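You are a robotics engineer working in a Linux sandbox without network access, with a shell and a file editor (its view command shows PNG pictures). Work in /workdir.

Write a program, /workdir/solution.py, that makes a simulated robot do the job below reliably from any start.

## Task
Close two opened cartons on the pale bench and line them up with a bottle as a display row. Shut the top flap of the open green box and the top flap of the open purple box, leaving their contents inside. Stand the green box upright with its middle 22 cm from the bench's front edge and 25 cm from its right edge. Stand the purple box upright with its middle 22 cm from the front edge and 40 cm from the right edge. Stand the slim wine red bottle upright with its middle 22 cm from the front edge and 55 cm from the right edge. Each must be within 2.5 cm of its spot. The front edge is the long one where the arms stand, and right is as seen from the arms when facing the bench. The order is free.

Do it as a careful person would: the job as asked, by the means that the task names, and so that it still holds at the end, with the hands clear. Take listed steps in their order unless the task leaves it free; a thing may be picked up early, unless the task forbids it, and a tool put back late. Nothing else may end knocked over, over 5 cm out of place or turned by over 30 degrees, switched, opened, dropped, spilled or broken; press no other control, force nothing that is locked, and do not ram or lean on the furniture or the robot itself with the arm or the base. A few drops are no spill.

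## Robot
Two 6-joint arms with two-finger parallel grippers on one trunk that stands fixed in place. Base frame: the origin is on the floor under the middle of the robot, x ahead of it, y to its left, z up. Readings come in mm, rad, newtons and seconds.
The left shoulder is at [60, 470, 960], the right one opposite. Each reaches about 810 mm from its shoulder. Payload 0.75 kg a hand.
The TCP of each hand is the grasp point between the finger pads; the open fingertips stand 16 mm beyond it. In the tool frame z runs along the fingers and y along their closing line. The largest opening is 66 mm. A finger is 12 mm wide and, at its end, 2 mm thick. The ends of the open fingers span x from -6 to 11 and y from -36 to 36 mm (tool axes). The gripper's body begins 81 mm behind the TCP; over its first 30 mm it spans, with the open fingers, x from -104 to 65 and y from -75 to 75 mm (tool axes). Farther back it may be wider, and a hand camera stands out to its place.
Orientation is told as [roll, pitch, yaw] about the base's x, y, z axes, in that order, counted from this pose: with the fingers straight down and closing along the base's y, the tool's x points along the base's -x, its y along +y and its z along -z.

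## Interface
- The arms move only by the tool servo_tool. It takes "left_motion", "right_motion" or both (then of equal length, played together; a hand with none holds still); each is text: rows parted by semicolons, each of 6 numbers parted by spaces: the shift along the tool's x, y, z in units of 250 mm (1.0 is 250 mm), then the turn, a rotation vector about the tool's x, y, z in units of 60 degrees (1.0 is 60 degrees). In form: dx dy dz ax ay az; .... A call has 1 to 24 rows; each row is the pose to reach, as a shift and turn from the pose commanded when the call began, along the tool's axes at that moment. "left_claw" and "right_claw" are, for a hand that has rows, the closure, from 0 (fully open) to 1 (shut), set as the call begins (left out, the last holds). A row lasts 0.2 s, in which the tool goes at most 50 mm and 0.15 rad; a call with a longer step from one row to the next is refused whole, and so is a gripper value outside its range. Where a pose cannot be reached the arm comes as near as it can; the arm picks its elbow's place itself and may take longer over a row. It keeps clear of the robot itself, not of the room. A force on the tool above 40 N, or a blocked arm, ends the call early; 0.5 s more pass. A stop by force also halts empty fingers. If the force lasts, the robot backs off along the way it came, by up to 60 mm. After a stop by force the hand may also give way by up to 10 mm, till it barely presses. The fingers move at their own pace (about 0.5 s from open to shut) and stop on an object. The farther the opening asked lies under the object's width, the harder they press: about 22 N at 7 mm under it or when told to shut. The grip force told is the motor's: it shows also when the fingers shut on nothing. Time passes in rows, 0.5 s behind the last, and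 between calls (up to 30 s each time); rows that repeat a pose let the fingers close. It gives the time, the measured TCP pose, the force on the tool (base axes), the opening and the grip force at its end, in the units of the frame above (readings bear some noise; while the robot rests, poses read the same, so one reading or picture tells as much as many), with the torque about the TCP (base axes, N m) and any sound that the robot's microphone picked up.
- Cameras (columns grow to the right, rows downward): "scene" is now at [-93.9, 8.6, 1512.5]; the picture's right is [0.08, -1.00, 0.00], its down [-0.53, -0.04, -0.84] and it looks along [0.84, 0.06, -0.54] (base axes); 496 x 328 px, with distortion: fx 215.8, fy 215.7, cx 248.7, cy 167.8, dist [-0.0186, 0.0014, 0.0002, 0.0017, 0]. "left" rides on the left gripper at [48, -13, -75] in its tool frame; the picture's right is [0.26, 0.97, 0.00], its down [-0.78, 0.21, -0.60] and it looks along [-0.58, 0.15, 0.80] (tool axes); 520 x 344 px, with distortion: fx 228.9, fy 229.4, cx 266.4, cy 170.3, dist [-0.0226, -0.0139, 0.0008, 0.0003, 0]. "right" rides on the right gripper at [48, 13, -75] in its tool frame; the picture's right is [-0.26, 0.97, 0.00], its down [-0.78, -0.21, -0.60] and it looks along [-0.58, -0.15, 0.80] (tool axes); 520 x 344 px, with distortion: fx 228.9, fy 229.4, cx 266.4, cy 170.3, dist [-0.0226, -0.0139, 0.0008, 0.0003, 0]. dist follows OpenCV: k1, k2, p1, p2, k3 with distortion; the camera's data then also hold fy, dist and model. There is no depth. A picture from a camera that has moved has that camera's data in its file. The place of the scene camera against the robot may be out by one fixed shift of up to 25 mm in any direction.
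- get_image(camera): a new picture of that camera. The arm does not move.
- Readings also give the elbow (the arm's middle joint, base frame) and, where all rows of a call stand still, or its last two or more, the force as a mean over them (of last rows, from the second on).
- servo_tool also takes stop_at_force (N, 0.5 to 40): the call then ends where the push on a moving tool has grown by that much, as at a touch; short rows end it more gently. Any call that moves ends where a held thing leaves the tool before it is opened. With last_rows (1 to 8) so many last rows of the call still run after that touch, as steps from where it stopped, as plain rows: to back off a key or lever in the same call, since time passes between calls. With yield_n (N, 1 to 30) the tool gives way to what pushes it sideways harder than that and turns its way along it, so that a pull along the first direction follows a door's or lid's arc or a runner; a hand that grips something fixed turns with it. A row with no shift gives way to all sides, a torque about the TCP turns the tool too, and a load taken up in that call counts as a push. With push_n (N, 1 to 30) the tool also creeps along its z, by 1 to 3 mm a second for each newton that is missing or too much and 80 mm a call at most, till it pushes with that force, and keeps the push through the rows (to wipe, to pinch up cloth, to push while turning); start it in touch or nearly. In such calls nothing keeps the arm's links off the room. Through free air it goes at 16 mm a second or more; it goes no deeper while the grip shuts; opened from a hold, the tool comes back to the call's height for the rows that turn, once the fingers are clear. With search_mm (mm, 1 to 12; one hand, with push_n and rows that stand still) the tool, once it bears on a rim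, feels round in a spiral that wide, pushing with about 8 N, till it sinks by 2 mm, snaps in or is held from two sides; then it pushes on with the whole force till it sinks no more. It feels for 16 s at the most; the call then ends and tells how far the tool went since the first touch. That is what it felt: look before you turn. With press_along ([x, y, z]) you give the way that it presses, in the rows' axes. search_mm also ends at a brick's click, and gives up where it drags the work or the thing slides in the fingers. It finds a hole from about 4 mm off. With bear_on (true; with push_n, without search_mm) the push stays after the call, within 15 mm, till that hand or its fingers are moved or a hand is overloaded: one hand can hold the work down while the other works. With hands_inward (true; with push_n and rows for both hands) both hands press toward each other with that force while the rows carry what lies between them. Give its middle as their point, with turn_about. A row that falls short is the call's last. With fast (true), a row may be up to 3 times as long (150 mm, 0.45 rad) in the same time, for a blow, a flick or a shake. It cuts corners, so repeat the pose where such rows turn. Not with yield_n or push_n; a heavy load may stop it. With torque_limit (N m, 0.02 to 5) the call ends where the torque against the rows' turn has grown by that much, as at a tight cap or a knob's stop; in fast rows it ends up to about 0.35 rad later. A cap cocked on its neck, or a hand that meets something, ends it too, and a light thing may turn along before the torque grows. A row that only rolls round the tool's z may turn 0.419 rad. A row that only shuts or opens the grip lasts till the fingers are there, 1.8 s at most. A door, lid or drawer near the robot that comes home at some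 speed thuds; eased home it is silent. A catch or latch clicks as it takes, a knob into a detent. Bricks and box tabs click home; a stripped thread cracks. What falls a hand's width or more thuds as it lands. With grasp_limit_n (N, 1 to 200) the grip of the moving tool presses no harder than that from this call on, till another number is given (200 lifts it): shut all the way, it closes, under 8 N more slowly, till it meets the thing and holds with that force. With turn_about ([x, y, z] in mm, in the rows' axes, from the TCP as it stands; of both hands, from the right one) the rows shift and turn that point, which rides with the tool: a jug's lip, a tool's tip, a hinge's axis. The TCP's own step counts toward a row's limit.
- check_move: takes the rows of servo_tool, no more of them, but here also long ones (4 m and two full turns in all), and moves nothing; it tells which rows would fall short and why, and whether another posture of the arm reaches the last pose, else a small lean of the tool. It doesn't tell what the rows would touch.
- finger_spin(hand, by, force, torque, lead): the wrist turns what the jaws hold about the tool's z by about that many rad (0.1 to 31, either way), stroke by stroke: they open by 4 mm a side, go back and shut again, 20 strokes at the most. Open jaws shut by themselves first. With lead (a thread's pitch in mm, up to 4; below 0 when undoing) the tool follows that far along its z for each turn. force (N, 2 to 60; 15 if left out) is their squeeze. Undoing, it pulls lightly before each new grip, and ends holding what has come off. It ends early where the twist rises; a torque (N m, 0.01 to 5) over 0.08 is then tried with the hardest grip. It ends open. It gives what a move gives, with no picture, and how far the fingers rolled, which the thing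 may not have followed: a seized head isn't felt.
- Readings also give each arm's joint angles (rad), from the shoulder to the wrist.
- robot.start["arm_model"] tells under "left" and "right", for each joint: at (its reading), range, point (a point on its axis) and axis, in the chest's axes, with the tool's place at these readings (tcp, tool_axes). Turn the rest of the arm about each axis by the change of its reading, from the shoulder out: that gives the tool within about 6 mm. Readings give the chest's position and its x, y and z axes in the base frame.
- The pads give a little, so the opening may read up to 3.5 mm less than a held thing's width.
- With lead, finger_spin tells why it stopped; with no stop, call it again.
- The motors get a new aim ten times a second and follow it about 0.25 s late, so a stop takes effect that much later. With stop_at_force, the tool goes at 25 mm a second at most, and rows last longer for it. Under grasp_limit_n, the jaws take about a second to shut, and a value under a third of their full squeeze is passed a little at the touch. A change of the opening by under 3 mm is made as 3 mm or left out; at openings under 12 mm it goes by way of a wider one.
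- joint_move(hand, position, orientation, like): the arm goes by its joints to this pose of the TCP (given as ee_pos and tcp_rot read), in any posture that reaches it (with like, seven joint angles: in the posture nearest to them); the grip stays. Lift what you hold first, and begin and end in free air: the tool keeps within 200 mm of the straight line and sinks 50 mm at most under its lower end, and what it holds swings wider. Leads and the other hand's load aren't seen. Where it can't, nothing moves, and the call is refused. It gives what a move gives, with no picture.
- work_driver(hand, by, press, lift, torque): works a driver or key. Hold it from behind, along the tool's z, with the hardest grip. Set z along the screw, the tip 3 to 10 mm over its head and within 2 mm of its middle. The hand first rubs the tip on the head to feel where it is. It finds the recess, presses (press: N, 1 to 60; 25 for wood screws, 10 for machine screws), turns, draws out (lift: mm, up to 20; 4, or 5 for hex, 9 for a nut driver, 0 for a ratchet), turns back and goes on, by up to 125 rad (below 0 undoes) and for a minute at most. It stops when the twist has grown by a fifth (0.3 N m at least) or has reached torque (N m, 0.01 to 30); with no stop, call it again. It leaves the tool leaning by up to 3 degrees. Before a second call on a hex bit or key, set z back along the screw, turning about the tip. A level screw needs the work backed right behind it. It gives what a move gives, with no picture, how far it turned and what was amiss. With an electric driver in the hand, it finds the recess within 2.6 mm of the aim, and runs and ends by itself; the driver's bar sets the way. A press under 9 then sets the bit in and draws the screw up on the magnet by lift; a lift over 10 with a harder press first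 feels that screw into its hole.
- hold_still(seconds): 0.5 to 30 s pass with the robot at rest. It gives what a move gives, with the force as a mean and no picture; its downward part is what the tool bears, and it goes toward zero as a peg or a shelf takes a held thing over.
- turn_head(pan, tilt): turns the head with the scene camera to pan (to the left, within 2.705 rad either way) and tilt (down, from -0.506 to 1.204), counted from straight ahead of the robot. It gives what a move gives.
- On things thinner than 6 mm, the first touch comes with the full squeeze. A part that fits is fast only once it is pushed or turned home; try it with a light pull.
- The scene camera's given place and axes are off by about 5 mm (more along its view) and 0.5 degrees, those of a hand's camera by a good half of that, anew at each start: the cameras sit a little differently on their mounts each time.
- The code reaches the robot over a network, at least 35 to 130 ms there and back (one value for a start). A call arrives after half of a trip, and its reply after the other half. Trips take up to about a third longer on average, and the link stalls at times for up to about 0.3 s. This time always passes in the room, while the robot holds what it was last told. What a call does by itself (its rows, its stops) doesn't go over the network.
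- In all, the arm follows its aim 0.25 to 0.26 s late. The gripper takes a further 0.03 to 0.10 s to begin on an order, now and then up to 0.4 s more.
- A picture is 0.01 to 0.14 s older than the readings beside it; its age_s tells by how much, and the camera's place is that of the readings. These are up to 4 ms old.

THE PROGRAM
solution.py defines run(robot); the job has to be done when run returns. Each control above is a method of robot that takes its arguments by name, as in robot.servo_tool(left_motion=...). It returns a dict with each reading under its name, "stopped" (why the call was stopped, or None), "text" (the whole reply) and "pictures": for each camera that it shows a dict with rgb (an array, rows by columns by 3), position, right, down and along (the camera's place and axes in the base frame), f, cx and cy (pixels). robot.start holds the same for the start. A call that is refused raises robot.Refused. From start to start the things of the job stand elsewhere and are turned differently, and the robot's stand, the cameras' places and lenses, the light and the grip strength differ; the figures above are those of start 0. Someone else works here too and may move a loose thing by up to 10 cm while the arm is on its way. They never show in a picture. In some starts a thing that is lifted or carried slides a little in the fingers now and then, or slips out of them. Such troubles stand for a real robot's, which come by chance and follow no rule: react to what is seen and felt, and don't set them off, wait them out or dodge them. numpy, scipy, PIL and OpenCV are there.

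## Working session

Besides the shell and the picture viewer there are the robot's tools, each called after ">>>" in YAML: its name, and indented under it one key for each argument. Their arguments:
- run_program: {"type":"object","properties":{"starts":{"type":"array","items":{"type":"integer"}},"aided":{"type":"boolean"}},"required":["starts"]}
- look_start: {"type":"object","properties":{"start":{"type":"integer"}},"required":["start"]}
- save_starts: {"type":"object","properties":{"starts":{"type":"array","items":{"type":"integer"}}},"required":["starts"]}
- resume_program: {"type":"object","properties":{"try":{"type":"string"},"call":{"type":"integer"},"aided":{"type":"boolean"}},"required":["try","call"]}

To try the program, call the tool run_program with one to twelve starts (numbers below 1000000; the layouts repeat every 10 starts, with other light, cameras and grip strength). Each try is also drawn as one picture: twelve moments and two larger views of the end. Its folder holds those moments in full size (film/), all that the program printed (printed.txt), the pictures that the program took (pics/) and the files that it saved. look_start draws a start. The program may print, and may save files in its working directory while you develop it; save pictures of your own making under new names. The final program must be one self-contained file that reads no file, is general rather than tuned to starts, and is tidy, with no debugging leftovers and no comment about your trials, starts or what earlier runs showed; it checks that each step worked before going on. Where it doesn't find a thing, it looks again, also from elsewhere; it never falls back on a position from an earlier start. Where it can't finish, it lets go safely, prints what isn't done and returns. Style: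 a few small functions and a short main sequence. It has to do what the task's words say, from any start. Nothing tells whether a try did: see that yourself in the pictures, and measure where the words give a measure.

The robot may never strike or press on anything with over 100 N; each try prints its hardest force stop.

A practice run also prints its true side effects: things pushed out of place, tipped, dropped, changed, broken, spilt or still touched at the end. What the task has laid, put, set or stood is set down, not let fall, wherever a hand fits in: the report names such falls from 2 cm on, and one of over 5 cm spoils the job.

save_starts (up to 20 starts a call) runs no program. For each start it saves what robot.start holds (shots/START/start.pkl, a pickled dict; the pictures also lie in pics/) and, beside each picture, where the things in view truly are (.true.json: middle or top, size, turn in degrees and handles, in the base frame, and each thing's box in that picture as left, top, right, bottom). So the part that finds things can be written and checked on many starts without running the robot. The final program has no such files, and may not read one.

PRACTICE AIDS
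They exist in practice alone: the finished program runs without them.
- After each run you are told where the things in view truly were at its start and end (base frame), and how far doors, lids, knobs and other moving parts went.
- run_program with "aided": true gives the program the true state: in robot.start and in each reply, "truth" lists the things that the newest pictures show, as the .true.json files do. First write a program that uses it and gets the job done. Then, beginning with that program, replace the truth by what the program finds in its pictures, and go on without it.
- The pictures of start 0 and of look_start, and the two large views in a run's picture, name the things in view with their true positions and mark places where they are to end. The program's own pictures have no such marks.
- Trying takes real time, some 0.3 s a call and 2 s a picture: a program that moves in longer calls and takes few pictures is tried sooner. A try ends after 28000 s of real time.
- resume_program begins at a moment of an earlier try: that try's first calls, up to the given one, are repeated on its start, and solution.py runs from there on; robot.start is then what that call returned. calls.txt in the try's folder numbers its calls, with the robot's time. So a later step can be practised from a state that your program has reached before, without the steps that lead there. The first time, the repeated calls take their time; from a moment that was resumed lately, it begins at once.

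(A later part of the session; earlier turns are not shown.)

View /workdir/runs/016_start21127/film.png

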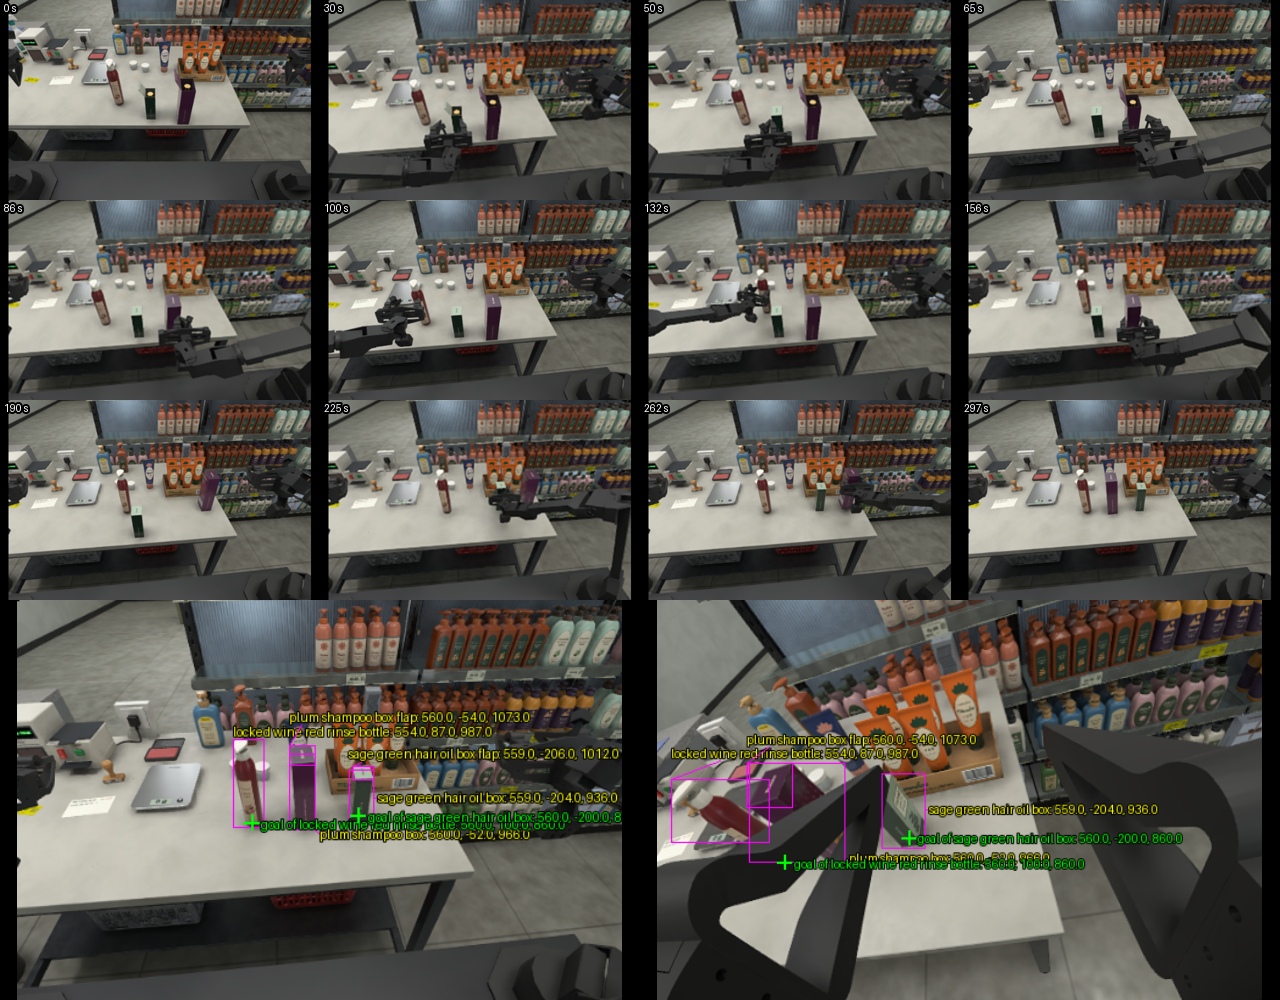

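>>> run_program:
  starts: [731540,48271,902612,156833,377094,615925,264416,883307,529758,97489,440163,708236]

```text
start 731540: the program ran to its end; ended at 342 s after 207 calls; force stops 0; side effects: none; picture: runs/017_start731540/film.png
truly, at the start (base frame, mm): locked wine red rinse bottle middle [424.0, 243.0, 987.0], turned 157.0 degrees; bench front strip top [470.0, 350.0, 860.0], turned -90.0 degrees; sage green hair oil box flap middle [531.0, 104.0, 1034.0], turned to 120.0 degrees (shut 0.0, open 160.0); plum shampoo box flap middle [511.0, -39.0, 1099.0], turned to 120.0 degrees (shut 0.0, open 160.0); plum shampoo box middle [511.0, -80.0, 966.0], turned 0.0 degrees; sage green hair oil box middle [531.0, 70.0, 936.0], turned 0.0 degrees
truly, at the end (base frame, mm): locked wine red rinse bottle middle [565.0, 149.0, 987.0], turned 157.0 degrees; bench front strip top [470.0, 350.0, 860.0], turned -90.0 degrees; sage green hair oil box flap middle [558.0, -148.0, 1012.0], turned to -0.0 degrees (shut 0.0, open 160.0); plum shampoo box flap middle [559.0, -4.0, 1073.0], turned to -0.0 degrees (shut 0.0, open 160.0); plum shampoo box middle [560.0, -2.0, 966.0], turned -1.0 degrees; sage green hair oil box middle [558.0, -146.0, 936.0], turned -2.0 degrees
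truly, parts that move: sage green hair oil box flap turns from 0 (shut) to 160 (open) degrees: 120 at the start, -0 to 120.1 on the way, -0 at the end; plum shampoo box flap turns from 0 (shut) to 160 (open) degrees: 120 at the start, -0 to 120 on the way, -0 at the end; check scale tare button slides from 0 (shut) to 2 (open) mm: -0 at the start, -0 to -0 on the way, -0 at the end; hair mask flip lid turns from 0 (shut) to 150 (open) degrees: -0 at the start, -0 to -0 on the way, -0 at the end; copper brown shampoo bottle pump slides from 0 (shut) to 8 (open) mm: -0 at the start, -0 to -0 on the way, -0 at the end
Both boxes are shut and the row stands.

start 48271: the program ran to its end; ended at 295 s after 184 calls; force stops 0; side effects: none; picture: runs/017_start48271/film.png
truly, at the start (base frame, mm): locked wine red rinse bottle middle [456.0, 185.0, 987.0], turned -165.0 degrees; bench front strip top [420.0, 300.0, 860.0], turned -90.0 degrees; sage green hair oil box flap middle [357.0, 54.0, 1034.0], turned to 120.0 degrees (shut 0.0, open 160.0); plum shampoo box flap middle [337.0, -89.0, 1099.0], turned to 120.0 degrees (shut 0.0, open 160.0); plum shampoo box middle [337.0, -130.0, 966.0], turned 0.0 degrees; sage green hair oil box middle [357.0, 20.0, 936.0], turned 0.0 degrees; repair shampoo flask middle [337.0, -130.0, 964.0], turned 0.0 degrees
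truly, at the end (base frame, mm): locked wine red rinse bottle middle [509.0, 98.0, 987.0], turned 173.0 degrees; bench front strip top [420.0, 300.0, 860.0], turned -90.0 degrees; sage green hair oil box flap middle [508.0, -208.0, 1012.0], turned to -0.0 degrees (shut 0.0, open 160.0); plum shampoo box flap middle [509.0, -52.0, 1073.0], turned to -0.0 degrees (shut 0.0, open 160.0); plum shampoo box middle [509.0, -50.0, 966.0], turned 0.0 degrees; sage green hair oil box middle [508.0, -206.0, 936.0], turned -1.0 degrees
truly, parts that move: sage green hair oil box flap turns from 0 (shut) to 160 (open) degrees: 120 at the start, -0 to 120 on the way, -0 at the end; plum shampoo box flap turns from 0 (shut) to 160 (open) degrees: 120 at the start, -0 to 120 on the way, -0 at the end; hair mask flip lid turns from 0 (shut) to 150 (open) degrees: -0 at the start, -0 to -0 on the way, -0 at the end; check scale tare button slides from 0 (shut) to 2 (open) mm: -0 at the start, -0 to -0 on the way, -0 at the end; copper brown shampoo bottle pump slides from 0 (shut) to 8 (open) mm: -0 at the start, -0 to -0 on the way, -0 at the end; conditioner flip lid turns from 0 (shut) to 150 (open) degrees: -0 at the start, -0 to -0 on the way, -0 at the end; conditioner flip lid turns from 0 (shut) to 150 (open) degrees: -0 at the start, -0 to -0 on the way, -0 at the end; conditioner flip lid turns from 0 (shut) to 150 (open) degrees: -0 at the start, -0 to -0 on the way, -0 at the end
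Both boxes are shut and the row stands.

start 902612: the program ran to its end; ended at 309 s after 194 calls; force stops 0; side effects: none; picture: runs/017_start902612/film.png
truly, at the start (base frame, mm): locked wine red rinse bottle middle [479.0, 222.0, 987.0], turned -104.0 degrees; bench front strip top [470.0, 350.0, 860.0], turned -90.0 degrees; sage green hair oil box flap middle [409.0, 104.0, 1034.0], turned to 120.0 degrees (shut 0.0, open 160.0); plum shampoo box flap middle [389.0, -39.0, 1099.0], turned to 120.0 degrees (shut 0.0, open 160.0); plum shampoo box middle [389.0, -80.0, 966.0], turned 0.0 degrees; sage green hair oil box middle [409.0, 70.0, 936.0], turned 0.0 degrees
truly, at the end (base frame, mm): locked wine red rinse bottle middle [557.0, 147.0, 987.0], turned -127.0 degrees; bench front strip top [470.0, 350.0, 860.0], turned -90.0 degrees; sage green hair oil box flap middle [559.0, -156.0, 1012.0], turned to -0.0 degrees (shut 0.0, open 160.0); plum shampoo box flap middle [560.0, 0.0, 1073.0], turned to -0.0 degrees (shut 0.0, open 160.0); plum shampoo box middle [560.0, 2.0, 966.0], turned 1.0 degrees; sage green hair oil box middle [559.0, -154.0, 936.0], turned -1.0 degrees
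truly, parts that move: sage green hair oil box flap turns from 0 (shut) to 160 (open) degrees: 120 at the start, -0 to 120 on the way, -0 at the end; plum shampoo box flap turns from 0 (shut) to 160 (open) degrees: 120 at the start, -0 to 120 on the way, -0 at the end; hair mask flip lid turns from 0 (shut) to 150 (open) degrees: -0 at the start, -0 to -0 on the way, -0 at the end; check scale tare button slides from 0 (shut) to 2 (open) mm: -0 at the start, -0 to -0 on the way, -0 at the end; copper brown shampoo bottle pump slides from 0 (shut) to 8 (open) mm: -0 at the start, -0 to -0 on the way, -0 at the end; conditioner flip lid turns from 0 (shut) to 150 (open) degrees: -0 at the start, -0 to -0 on the way, -0 at the end; conditioner flip lid turns from 0 (shut) to 150 (open) degrees: -0 at the start, -0 to -0 on the way, -0 at the end; conditioner flip lid turns from 0 (shut) to 150 (open) degrees: -0 at the start, -0 to -0 on the way, -0 at the end
The purple box has slid in the fingers; gripping it anew.
Both boxes are shut and the row stands.

start 156833: the program ran to its end; ended at 297 s after 185 calls; force stops 0; side effects: none; picture: runs/017_start156833/film.png
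truly, at the start (base frame, mm): locked wine red rinse bottle middle [533.0, 186.0, 987.0], turned 96.0 degrees; bench front strip top [470.0, 300.0, 860.0], turned -90.0 degrees; sage green hair oil box flap middle [423.0, 54.0, 1034.0], turned to 120.0 degrees (shut 0.0, open 160.0); plum shampoo box flap middle [403.0, -89.0, 1099.0], turned to 120.0 degrees (shut 0.0, open 160.0); plum shampoo box middle [403.0, -130.0, 966.0], turned 0.0 degrees; sage green hair oil box middle [423.0, 20.0, 936.0], turned 0.0 degrees; repair shampoo flask middle [403.0, -130.0, 964.0], turned 0.0 degrees
truly, at the end (base frame, mm): locked wine red rinse bottle middle [566.0, 92.0, 987.0], turned 74.0 degrees; bench front strip top [470.0, 300.0, 860.0], turned -90.0 degrees; sage green hair oil box flap middle [559.0, -209.0, 1012.0], turned to -0.0 degrees (shut 0.0, open 160.0); plum shampoo box flap middle [561.0, -52.0, 1073.0], turned to -0.0 degrees (shut 0.0, open 160.0); plum shampoo box middle [561.0, -50.0, 966.0], turned 0.0 degrees; sage green hair oil box middle [559.0, -207.0, 936.0], turned 0.0 degrees
truly, parts that move: sage green hair oil box flap turns from 0 (shut) to 160 (open) degrees: 120 at the start, -0 to 120 on the way, -0 at the end; plum shampoo box flap turns from 0 (shut) to 160 (open) degrees: 120 at the start, -0 to 120 on the way, -0 at the end; hair mask flip lid turns from 0 (shut) to 150 (open) degrees: -0 at the start, -0 to -0 on the way, -0 at the end; check scale tare button slides from 0 (shut) to 2 (open) mm: -0 at the start, -0 to -0 on the way, -0 at the end; copper brown shampoo bottle pump slides from 0 (shut) to 8 (open) mm: -0 at the start, -0 to -0 on the way, -0 at the end; conditioner flip lid turns from 0 (shut) to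 150 (open) degrees: -0 at the start, -0 to -0 on the way, -0 at the end; conditioner flip lid turns from 0 (shut) to 150 (open) degrees: -0 at the start, -0 to -0 on the way, -0 at the end; conditioner flip lid turns from 0 (shut) to 150 (open) degrees: -0 at the start, -0 to -0 on the way, -0 at the end
Both boxes are shut and the row stands.

start 377094: the program ran to its end; ended at 289 s after 178 calls; force stops 0; side effects: none; picture: runs/017_start377094/film.png
truly, at the start (base frame, mm): locked wine red rinse bottle middle [415.0, 174.0, 987.0], turned -110.0 degrees; bench front strip top [470.0, 300.0, 860.0], turned -90.0 degrees; sage green hair oil box flap middle [517.0, 54.0, 1034.0], turned to 120.0 degrees (shut 0.0, open 160.0); plum shampoo box flap middle [497.0, -89.0, 1099.0], turned to 120.0 degrees (shut 0.0, open 160.0); plum shampoo box middle [497.0, -130.0, 966.0], turned 0.0 degrees; sage green hair oil box middle [517.0, 20.0, 936.0], turned 0.0 degrees
truly, at the end (base frame, mm): locked wine red rinse bottle middle [556.0, 93.0, 987.0], turned -111.0 degrees; bench front strip top [470.0, 300.0, 860.0], turned -90.0 degrees; sage green hair oil box flap middle [556.0, -204.0, 1012.0], turned to -0.0 degrees (shut 0.0, open 160.0); plum shampoo box flap middle [555.0, -55.0, 1073.0], turned to -0.0 degrees (shut 0.0, open 160.0); plum shampoo box middle [555.0, -52.0, 966.0], turned 0.0 degrees; sage green hair oil box middle [556.0, -202.0, 936.0], turned -1.0 degrees
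truly, parts that move: sage green hair oil box flap turns from 0 (shut) to 160 (open) degrees: 120 at the start, -0 to 120.2 on the way, -0 at the end; plum shampoo box flap turns from 0 (shut) to 160 (open) degrees: 120 at the start, -0 to 120 on the way, -0 at the end; check scale tare button slides from 0 (shut) to 2 (open) mm: -0 at the start, -0 to -0 on the way, -0 at the end; hair mask flip lid turns from 0 (shut) to 150 (open) degrees: -0 at the start, -0 to -0 on the way, -0 at the end; conditioner flip lid turns from 0 (shut) to 150 (open) degrees: -0 at the start, -0 to -0 on the way, -0 at the end; copper brown shampoo bottle pump slides from 0 (shut) to 8 (open) mm: -0 at the start, -0 to -0 on the way, -0 at the end
Both boxes are shut and the row stands.

start 615925: the program ran to its end; ended at 305 s after 182 calls; force stops 0; side effects: none; picture: runs/017_start615925/film.png
truly, at the start (base frame, mm): locked wine red rinse bottle middle [423.0, 196.0, 987.0], turned 120.0 degrees; bench front strip top [420.0, 300.0, 860.0], turned -90.0 degrees; sage green hair oil box flap middle [457.0, 54.0, 1034.0], turned to 120.0 degrees (shut 0.0, open 160.0); plum shampoo box flap middle [437.0, -89.0, 1099.0], turned to 120.0 degrees (shut 0.0, open 160.0); plum shampoo box middle [437.0, -130.0, 966.0], turned 0.0 degrees; sage green hair oil box middle [457.0, 20.0, 936.0], turned 0.0 degrees; repair shampoo flask middle [437.0, -130.0, 964.0], turned 0.0 degrees
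truly, at the end (base frame, mm): locked wine red rinse bottle middle [518.0, 101.0, 987.0], turned 119.0 degrees; bench front strip top [420.0, 300.0, 860.0], turned -90.0 degrees; sage green hair oil box flap middle [509.0, -200.0, 1012.0], turned to -0.0 degrees (shut 0.0, open 160.0); plum shampoo box flap middle [512.0, -51.0, 1073.0], turned to -0.0 degrees (shut 0.0, open 160.0); plum shampoo box middle [512.0, -49.0, 966.0], turned 0.0 degrees; sage green hair oil box middle [509.0, -198.0, 936.0], turned 0.0 degrees
truly, parts that move: sage green hair oil box flap turns from 0 (shut) to 160 (open) degrees: 120 at the start, -0 to 120.1 on the way, -0 at the end; plum shampoo box flap turns from 0 (shut) to 160 (open) degrees: 120 at the start, -0 to 120 on the way, -0 at the end; check scale tare button slides from 0 (shut) to 2 (open) mm: -0 at the start, -0 to -0 on the way, -0 at the end; hair mask flip lid turns from 0 (shut) to 150 (open) degrees: -0 at the start, -0 to -0 on the way, -0 at the end; conditioner flip lid turns from 0 (shut) to 150 (open) degrees: -0 at the start, -0 to -0 on the way, -0 at the end; copper brown shampoo bottle pump slides from 0 (shut) to 8 (open) mm: -0 at the start, -0 to -0 on the way, -0 at the end
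Both boxes are shut and the row stands.

start 264416: the program ran to its end; ended at 357 s after 216 calls; force stops 0; side effects: none; picture: runs/017_start264416/film.png
truly, at the start (base frame, mm): locked wine red rinse bottle middle [376.0, 180.0, 987.0], turned 141.0 degrees; bench front strip top [370.0, 300.0, 860.0], turned -90.0 degrees; sage green hair oil box flap middle [389.0, 54.0, 1034.0], turned to 120.0 degrees (shut 0.0, open 160.0); plum shampoo box flap middle [369.0, -89.0, 1099.0], turned to 120.0 degrees (shut 0.0, open 160.0); plum shampoo box middle [369.0, -130.0, 966.0], turned 0.0 degrees; sage green hair oil box middle [389.0, 20.0, 936.0], turned 0.0 degrees; repair shampoo flask middle [369.0, -130.0, 964.0], turned 0.0 degrees; return slip card middle [575.0, 580.0, 860.0], turned -86.0 degrees
truly, at the end (base frame, mm): locked wine red rinse bottle middle [465.0, 94.0, 987.0], turned 106.0 degrees; bench front strip top [370.0, 300.0, 860.0], turned -90.0 degrees; sage green hair oil box flap middle [462.0, -204.0, 1012.0], turned to -0.0 degrees (shut 0.0, open 160.0); plum shampoo box flap middle [458.0, -55.0, 1073.0], turned to -0.0 degrees (shut 0.0, open 160.0); plum shampoo box middle [458.0, -53.0, 966.0], turned 0.0 degrees; sage green hair oil box middle [462.0, -202.0, 936.0], turned 0.0 degrees
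truly, parts that move: sage green hair oil box flap turns from 0 (shut) to 160 (open) degrees: 120 at the start, -0 to 120 on the way, -0 at the end; plum shampoo box flap turns from 0 (shut) to 160 (open) degrees: 120 at the start, -0 to 120 on the way, -0 at the end; check scale tare button slides from 0 (shut) to 2 (open) mm: -0 at the start, -0 to -0 on the way, -0 at the end; hair mask flip lid turns from 0 (shut) to 150 (open) degrees: -0 at the start, -0 to -0 on the way, -0 at the end; copper brown shampoo bottle pump slides from 0 (shut) to 8 (open) mm: -0 at the start, -0 to -0 on the way, -0 at the end; conditioner flip lid turns from 0 (shut) to 150 (open) degrees: -0 at the start, -0 to -0 on the way, -0 at the end; conditioner flip lid turns from 0 (shut) to 150 (open) degrees: -0 at the start, -0 to -0 on the way, -0 at the end; conditioner flip lid turns from 0 (shut) to 150 (open) degrees: -0 at the start, -0 to -0 on the way, -0 at the end
The purple box has slid in the fingers; gripping it anew.
Both boxes are shut and the row stands.

start 883307: the program ran to its end; ended at 372 s after 225 calls; force stops 0; side effects: none; picture: runs/017_start883307/film.png
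truly, at the start (base frame, mm): locked wine red rinse bottle middle [479.0, 189.0, 987.0], turned -77.0 degrees; bench front strip top [470.0, 300.0, 860.0], turned -90.0 degrees; sage green hair oil box flap middle [402.0, 54.0, 1034.0], turned to 120.0 degrees (shut 0.0, open 160.0); plum shampoo box flap middle [382.0, -89.0, 1099.0], turned to 120.0 degrees (shut 0.0, open 160.0); plum shampoo box middle [382.0, -130.0, 966.0], turned 0.0 degrees; sage green hair oil box middle [402.0, 20.0, 936.0], turned 0.0 degrees; repair shampoo flask middle [382.0, -130.0, 964.0], turned 0.0 degrees
truly, at the end (base frame, mm): locked wine red rinse bottle middle [563.0, 91.0, 987.0], turned -105.0 degrees; bench front strip top [470.0, 300.0, 860.0], turned -90.0 degrees; sage green hair oil box flap middle [556.0, -205.0, 1012.0], turned to -0.0 degrees (shut 0.0, open 160.0); plum shampoo box flap middle [562.0, -51.0, 1073.0], turned to -0.0 degrees (shut 0.0, open 160.0); plum shampoo box middle [562.0, -49.0, 966.0], turned 0.0 degrees; sage green hair oil box middle [557.0, -203.0, 936.0], turned -3.0 degrees
truly, parts that move: sage green hair oil box flap turns from 0 (shut) to 160 (open) degrees: 120 at the start, -0 to 120 on the way, -0 at the end; plum shampoo box flap turns from 0 (shut) to 160 (open) degrees: 120 at the start, -0 to 120 on the way, -0 at the end; hair mask flip lid turns from 0 (shut) to 150 (open) degrees: -0 at the start, -0 to -0 on the way, -0 at the end; check scale tare button slides from 0 (shut) to 2 (open) mm: -0 at the start, -0 to -0 on the way, -0 at the end; conditioner flip lid turns from 0 (shut) to 150 (open) degrees: -0 at the start, -0 to -0 on the way, -0 at the end; conditioner flip lid turns from 0 (shut) to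 150 (open) degrees: -0 at the start, -0 to -0 on the way, -0 at the end; conditioner flip lid turns from 0 (shut) to 150 (open) degrees: -0 at the start, -0 to -0 on the way, -0 at the end; conditioner flip lid turns from 0 (shut) to 150 (open) degrees: -0 at the start, -0 to -0 on the way, -0 at the end
The bottle has slid in the fingers; gripping it anew.
The bottle has slid in the fingers; gripping it anew.
Both boxes are shut and the row stands.

start 529758: the program ran to its end; ended at 298 s after 182 calls; force stops 0; side effects: none; picture: runs/017_start529758/film.png
truly, at the start (base frame, mm): locked wine red rinse bottle middle [510.0, 242.0, 987.0], turned -106.0 degrees; bench front strip top [420.0, 350.0, 860.0], turned -90.0 degrees; sage green hair oil box flap middle [461.0, 104.0, 1034.0], turned to 120.0 degrees (shut 0.0, open 160.0); plum shampoo box flap middle [441.0, -39.0, 1099.0], turned to 120.0 degrees (shut 0.0, open 160.0); plum shampoo box middle [441.0, -80.0, 966.0], turned 0.0 degrees; sage green hair oil box middle [461.0, 70.0, 936.0], turned 0.0 degrees; check scale tare button middle [604.0, 355.0, 879.0], slid to -0.0 (shut 0.0, open 2.0)
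truly, at the end (base frame, mm): locked wine red rinse bottle middle [507.0, 147.0, 987.0], turned -106.0 degrees; bench front strip top [420.0, 350.0, 860.0], turned -90.0 degrees; sage green hair oil box flap middle [510.0, -154.0, 1012.0], turned to -0.0 degrees (shut 0.0, open 160.0); plum shampoo box flap middle [510.0, 1.0, 1073.0], turned to -0.0 degrees (shut 0.0, open 160.0); plum shampoo box middle [510.0, 3.0, 966.0], turned 0.0 degrees; sage green hair oil box middle [510.0, -152.0, 936.0], turned -7.0 degrees
truly, parts that move: sage green hair oil box flap turns from 0 (shut) to 160 (open) degrees: 120 at the start, -0 to 120 on the way, -0 at the end; plum shampoo box flap turns from 0 (shut) to 160 (open) degrees: 120 at the start, -0 to 120 on the way, -0 at the end; check scale tare button slides from 0 (shut) to 2 (open) mm: -0 at the start, -0 to -0 on the way, -0 at the end; hair mask flip lid turns from 0 (shut) to 150 (open) degrees: -0 at the start, -0 to -0 on the way, -0 at the end; conditioner flip lid turns from 0 (shut) to 150 (open) degrees: -0 at the start, -0 to -0 on the way, -0 at the end; slate blue tester bottle pump slides from 0 (shut) to 8 (open) mm: -0 at the start, -0 to -0 on the way, -0 at the end; copper brown shampoo bottle pump slides from 0 (shut) to 8 (open) mm: -0 at the start, -0 to -0 on the way, -0 at the end
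Both boxes are shut and the row stands.

start 97489: the program ran to its end; ended at 294 s after 185 calls; force stops 0; side effects: none; picture: runs/017_start97489/film.png
truly, at the start (base frame, mm): locked wine red rinse bottle middle [437.0, 179.0, 987.0], turned 4.0 degrees; bench front strip top [470.0, 300.0, 860.0], turned -90.0 degrees; sage green hair oil box flap middle [513.0, 54.0, 1034.0], turned to 120.0 degrees (shut 0.0, open 160.0); plum shampoo box flap middle [493.0, -89.0, 1099.0], turned to 120.0 degrees (shut 0.0, open 160.0); plum shampoo box middle [493.0, -130.0, 966.0], turned 0.0 degrees; sage green hair oil box middle [513.0, 20.0, 936.0], turned 0.0 degrees; repair shampoo flask middle [493.0, -130.0, 964.0], turned 0.0 degrees
truly, at the end (base frame, mm): locked wine red rinse bottle middle [563.0, 90.0, 987.0], turned 3.0 degrees; bench front strip top [470.0, 300.0, 860.0], turned -90.0 degrees; sage green hair oil box flap middle [559.0, -203.0, 1012.0], turned to -0.0 degrees (shut 0.0, open 160.0); plum shampoo box flap middle [565.0, -48.0, 1073.0], turned to -0.0 degrees (shut 0.0, open 160.0); plum shampoo box middle [565.0, -46.0, 966.0], turned 0.0 degrees; sage green hair oil box middle [559.0, -201.0, 936.0], turned -1.0 degrees
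truly, parts that move: sage green hair oil box flap turns from 0 (shut) to 160 (open) degrees: 120 at the start, -0 to 120.1 on the way, -0 at the end; plum shampoo box flap turns from 0 (shut) to 160 (open) degrees: 120 at the start, -0 to 120 on the way, -0 at the end; check scale tare button slides from 0 (shut) to 2 (open) mm: -0 at the start, -0 to -0 on the way, -0 at the end; hair mask flip lid turns from 0 (shut) to 150 (open) degrees: -0 at the start, -0 to -0 on the way, -0 at the end; copper brown shampoo bottle pump slides from 0 (shut) to 8 (open) mm: -0 at the start, -0 to -0 on the way, -0 at the end
Both boxes are shut and the row stands.

start 440163: the program ran to its end; ended at 325 s after 197 calls; force stops 0; side effects: none; picture: runs/017_start440163/film.png
truly, at the start (base frame, mm): locked wine red rinse bottle middle [533.0, 186.0, 987.0], turned 96.0 degrees; bench front strip top [470.0, 300.0, 860.0], turned -90.0 degrees; sage green hair oil box flap middle [423.0, 54.0, 1034.0], turned to 120.0 degrees (shut 0.0, open 160.0); plum shampoo box flap middle [403.0, -89.0, 1099.0], turned to 120.0 degrees (shut 0.0, open 160.0); plum shampoo box middle [403.0, -130.0, 966.0], turned 0.0 degrees; sage green hair oil box middle [423.0, 20.0, 936.0], turned 0.0 degrees; repair shampoo flask middle [403.0, -130.0, 964.0], turned 0.0 degrees
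truly, at the end (base frame, mm): locked wine red rinse bottle middle [567.0, 95.0, 988.0], turned 78.0 degrees; bench front strip top [470.0, 300.0, 860.0], turned -90.0 degrees; sage green hair oil box flap middle [559.0, -203.0, 1012.0], turned to -0.0 degrees (shut 0.0, open 160.0); plum shampoo box flap middle [565.0, -52.0, 1073.0], turned to -0.0 degrees (shut 0.0, open 160.0); plum shampoo box middle [565.0, -50.0, 966.0], turned 0.0 degrees; sage green hair oil box middle [559.0, -201.0, 936.0], turned -1.0 degrees
truly, parts that move: sage green hair oil box flap turns from 0 (shut) to 160 (open) degrees: 120 at the start, -0 to 120 on the way, -0 at the end; plum shampoo box flap turns from 0 (shut) to 160 (open) degrees: 120 at the start, -0 to 120 on the way, -0 at the end; hair mask flip lid turns from 0 (shut) to 150 (open) degrees: -0 at the start, -0 to -0 on the way, -0 at the end; check scale tare button slides from 0 (shut) to 2 (open) mm: -0 at the start, -0 to -0 on the way, -0 at the end; copper brown shampoo bottle pump slides from 0 (shut) to 8 (open) mm: -0 at the start, -0 to -0 on the way, -0 at the end; conditioner flip lid turns from 0 (shut) to 150 (open) degrees: -0 at the start, -0 to -0 on the way, -0 at the end; conditioner flip lid turns from 0 (shut) to 150 (open) degrees: -0 at the start, -0 to -0 on the way, -0 at the end; conditioner flip lid turns from 0 (shut) to 150 (open) degrees: -0 at the start, -0 to -0 on the way, -0 at the end
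The purple box has slid in the fingers; gripping it anew.
The purple box has slid in the fingers; gripping it anew.
Both boxes are shut and the row stands.

start 708236: the program ran to its end; ended at 313 s after 190 calls; force stops 0; side effects: none; picture: runs/017_start708236/film.png
truly, at the start (base frame, mm): locked wine red rinse bottle middle [376.0, 180.0, 987.0], turned 141.0 degrees; bench front strip top [370.0, 300.0, 860.0], turned -90.0 degrees; sage green hair oil box flap middle [389.0, 54.0, 1034.0], turned to 120.0 degrees (shut 0.0, open 160.0); plum shampoo box flap middle [369.0, -89.0, 1099.0], turned to 120.0 degrees (shut 0.0, open 160.0); plum shampoo box middle [369.0, -130.0, 966.0], turned 0.0 degrees; sage green hair oil box middle [389.0, 20.0, 936.0], turned 0.0 degrees; repair shampoo flask middle [369.0, -130.0, 964.0], turned 0.0 degrees; return slip card middle [575.0, 580.0, 860.0], turned -86.0 degrees
truly, at the end (base frame, mm): locked wine red rinse bottle middle [463.0, 97.0, 987.0], turned 119.0 degrees; bench front strip top [370.0, 300.0, 860.0], turned -90.0 degrees; sage green hair oil box flap middle [461.0, -200.0, 1012.0], turned to -0.0 degrees (shut 0.0, open 160.0); plum shampoo box flap middle [461.0, -50.0, 1073.0], turned to -0.0 degrees (shut 0.0, open 160.0); plum shampoo box middle [461.0, -48.0, 966.0], turned 0.0 degrees; sage green hair oil box middle [461.0, -199.0, 936.0], turned 1.0 degrees
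truly, parts that move: sage green hair oil box flap turns from 0 (shut) to 160 (open) degrees: 120 at the start, -0 to 120 on the way, -0 at the end; plum shampoo box flap turns from 0 (shut) to 160 (open) degrees: 120 at the start, -0 to 120 on the way, -0 at the end; hair mask flip lid turns from 0 (shut) to 150 (open) degrees: -0 at the start, -0 to -0 on the way, -0 at the end; check scale tare button slides from 0 (shut) to 2 (open) mm: -0 at the start, -0 to -0 on the way, -0 at the end; copper brown shampoo bottle pump slides from 0 (shut) to 8 (open) mm: -0 at the start, -0 to -0 on the way, -0 at the end; conditioner flip lid turns from 0 (shut) to 150 (open) degrees: -0 at the start, -0 to -0 on the way, -0 at the end; conditioner flip lid turns from 0 (shut) to 150 (open) degrees: -0 at the start, -0 to -0 on the way, -0 at the end; conditioner flip lid turns from 0 (shut) to 150 (open) degrees: -0 at the start, -0 to -0 on the way, -0 at the end
The purple box has slid in the fingers; gripping it anew.
Both boxes are shut and the row stands.
```

View /workdir/runs/017_start883307/film.png

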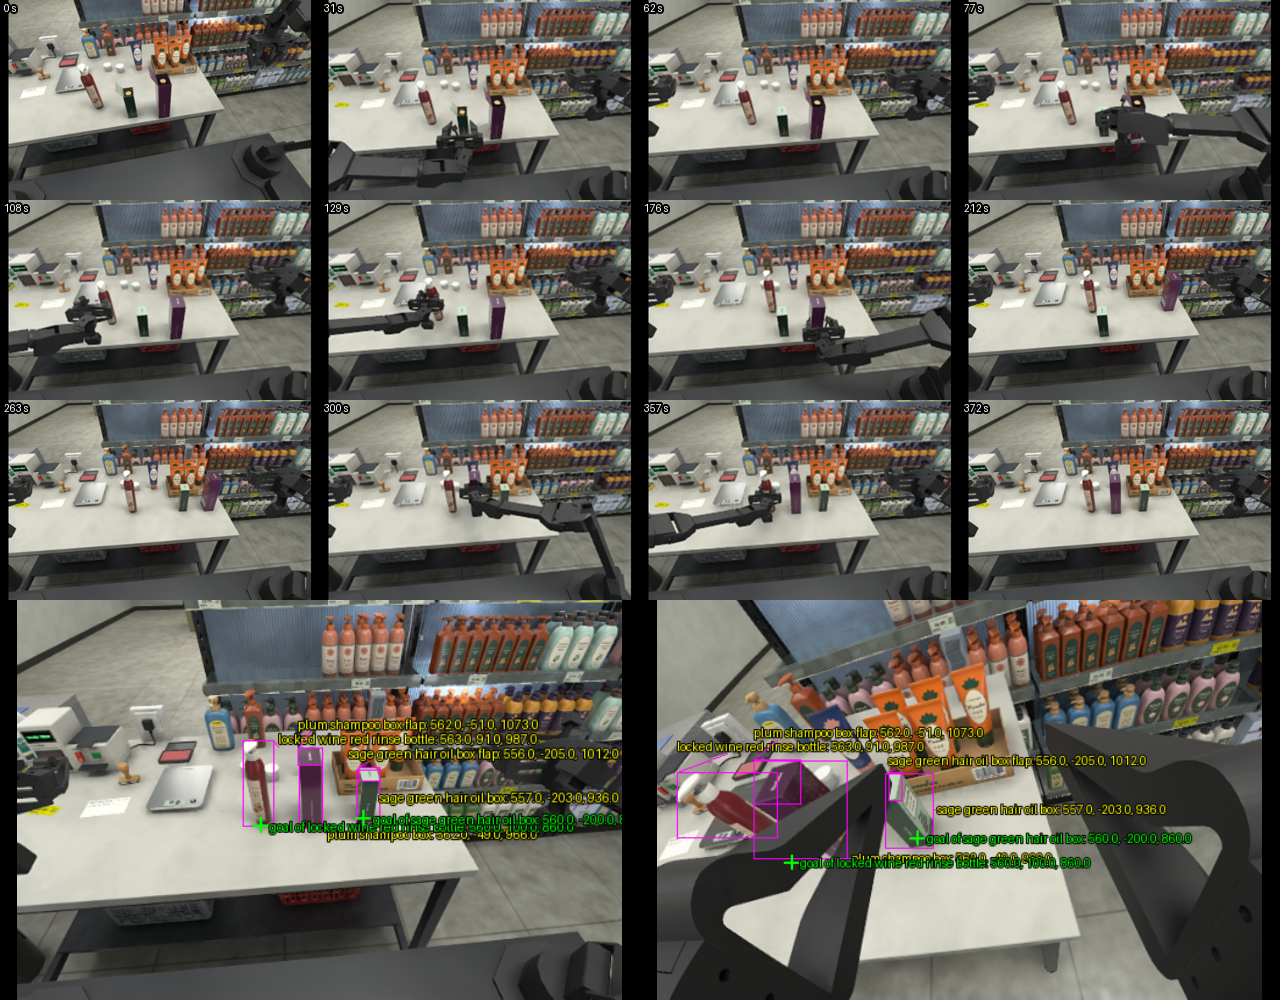

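```bash
cd /workdir && cmp solution.py dev/sol_016.py && echo same; grep -nE "open\(|pickle|truth|imwrite|savez|sleep" solution.py; grep -n "print(" solution.py; cat runs/01[67]_*/printed.txt | sort | uniq -c
```

```text
same
903:                print(f"The {name} has slid in the fingers; gripping it anew.")
950:        print(f"Trying again: {trouble}")
973:        print(f"Stopped: {trouble}")
974:    print("; ".join(world.undone(world.things)) or "Both boxes are shut and the row stands.")
     24 Both boxes are shut and the row stands.
      2 The bottle has slid in the fingers; gripping it anew.
      5 The purple box has slid in the fingers; gripping it anew.
```

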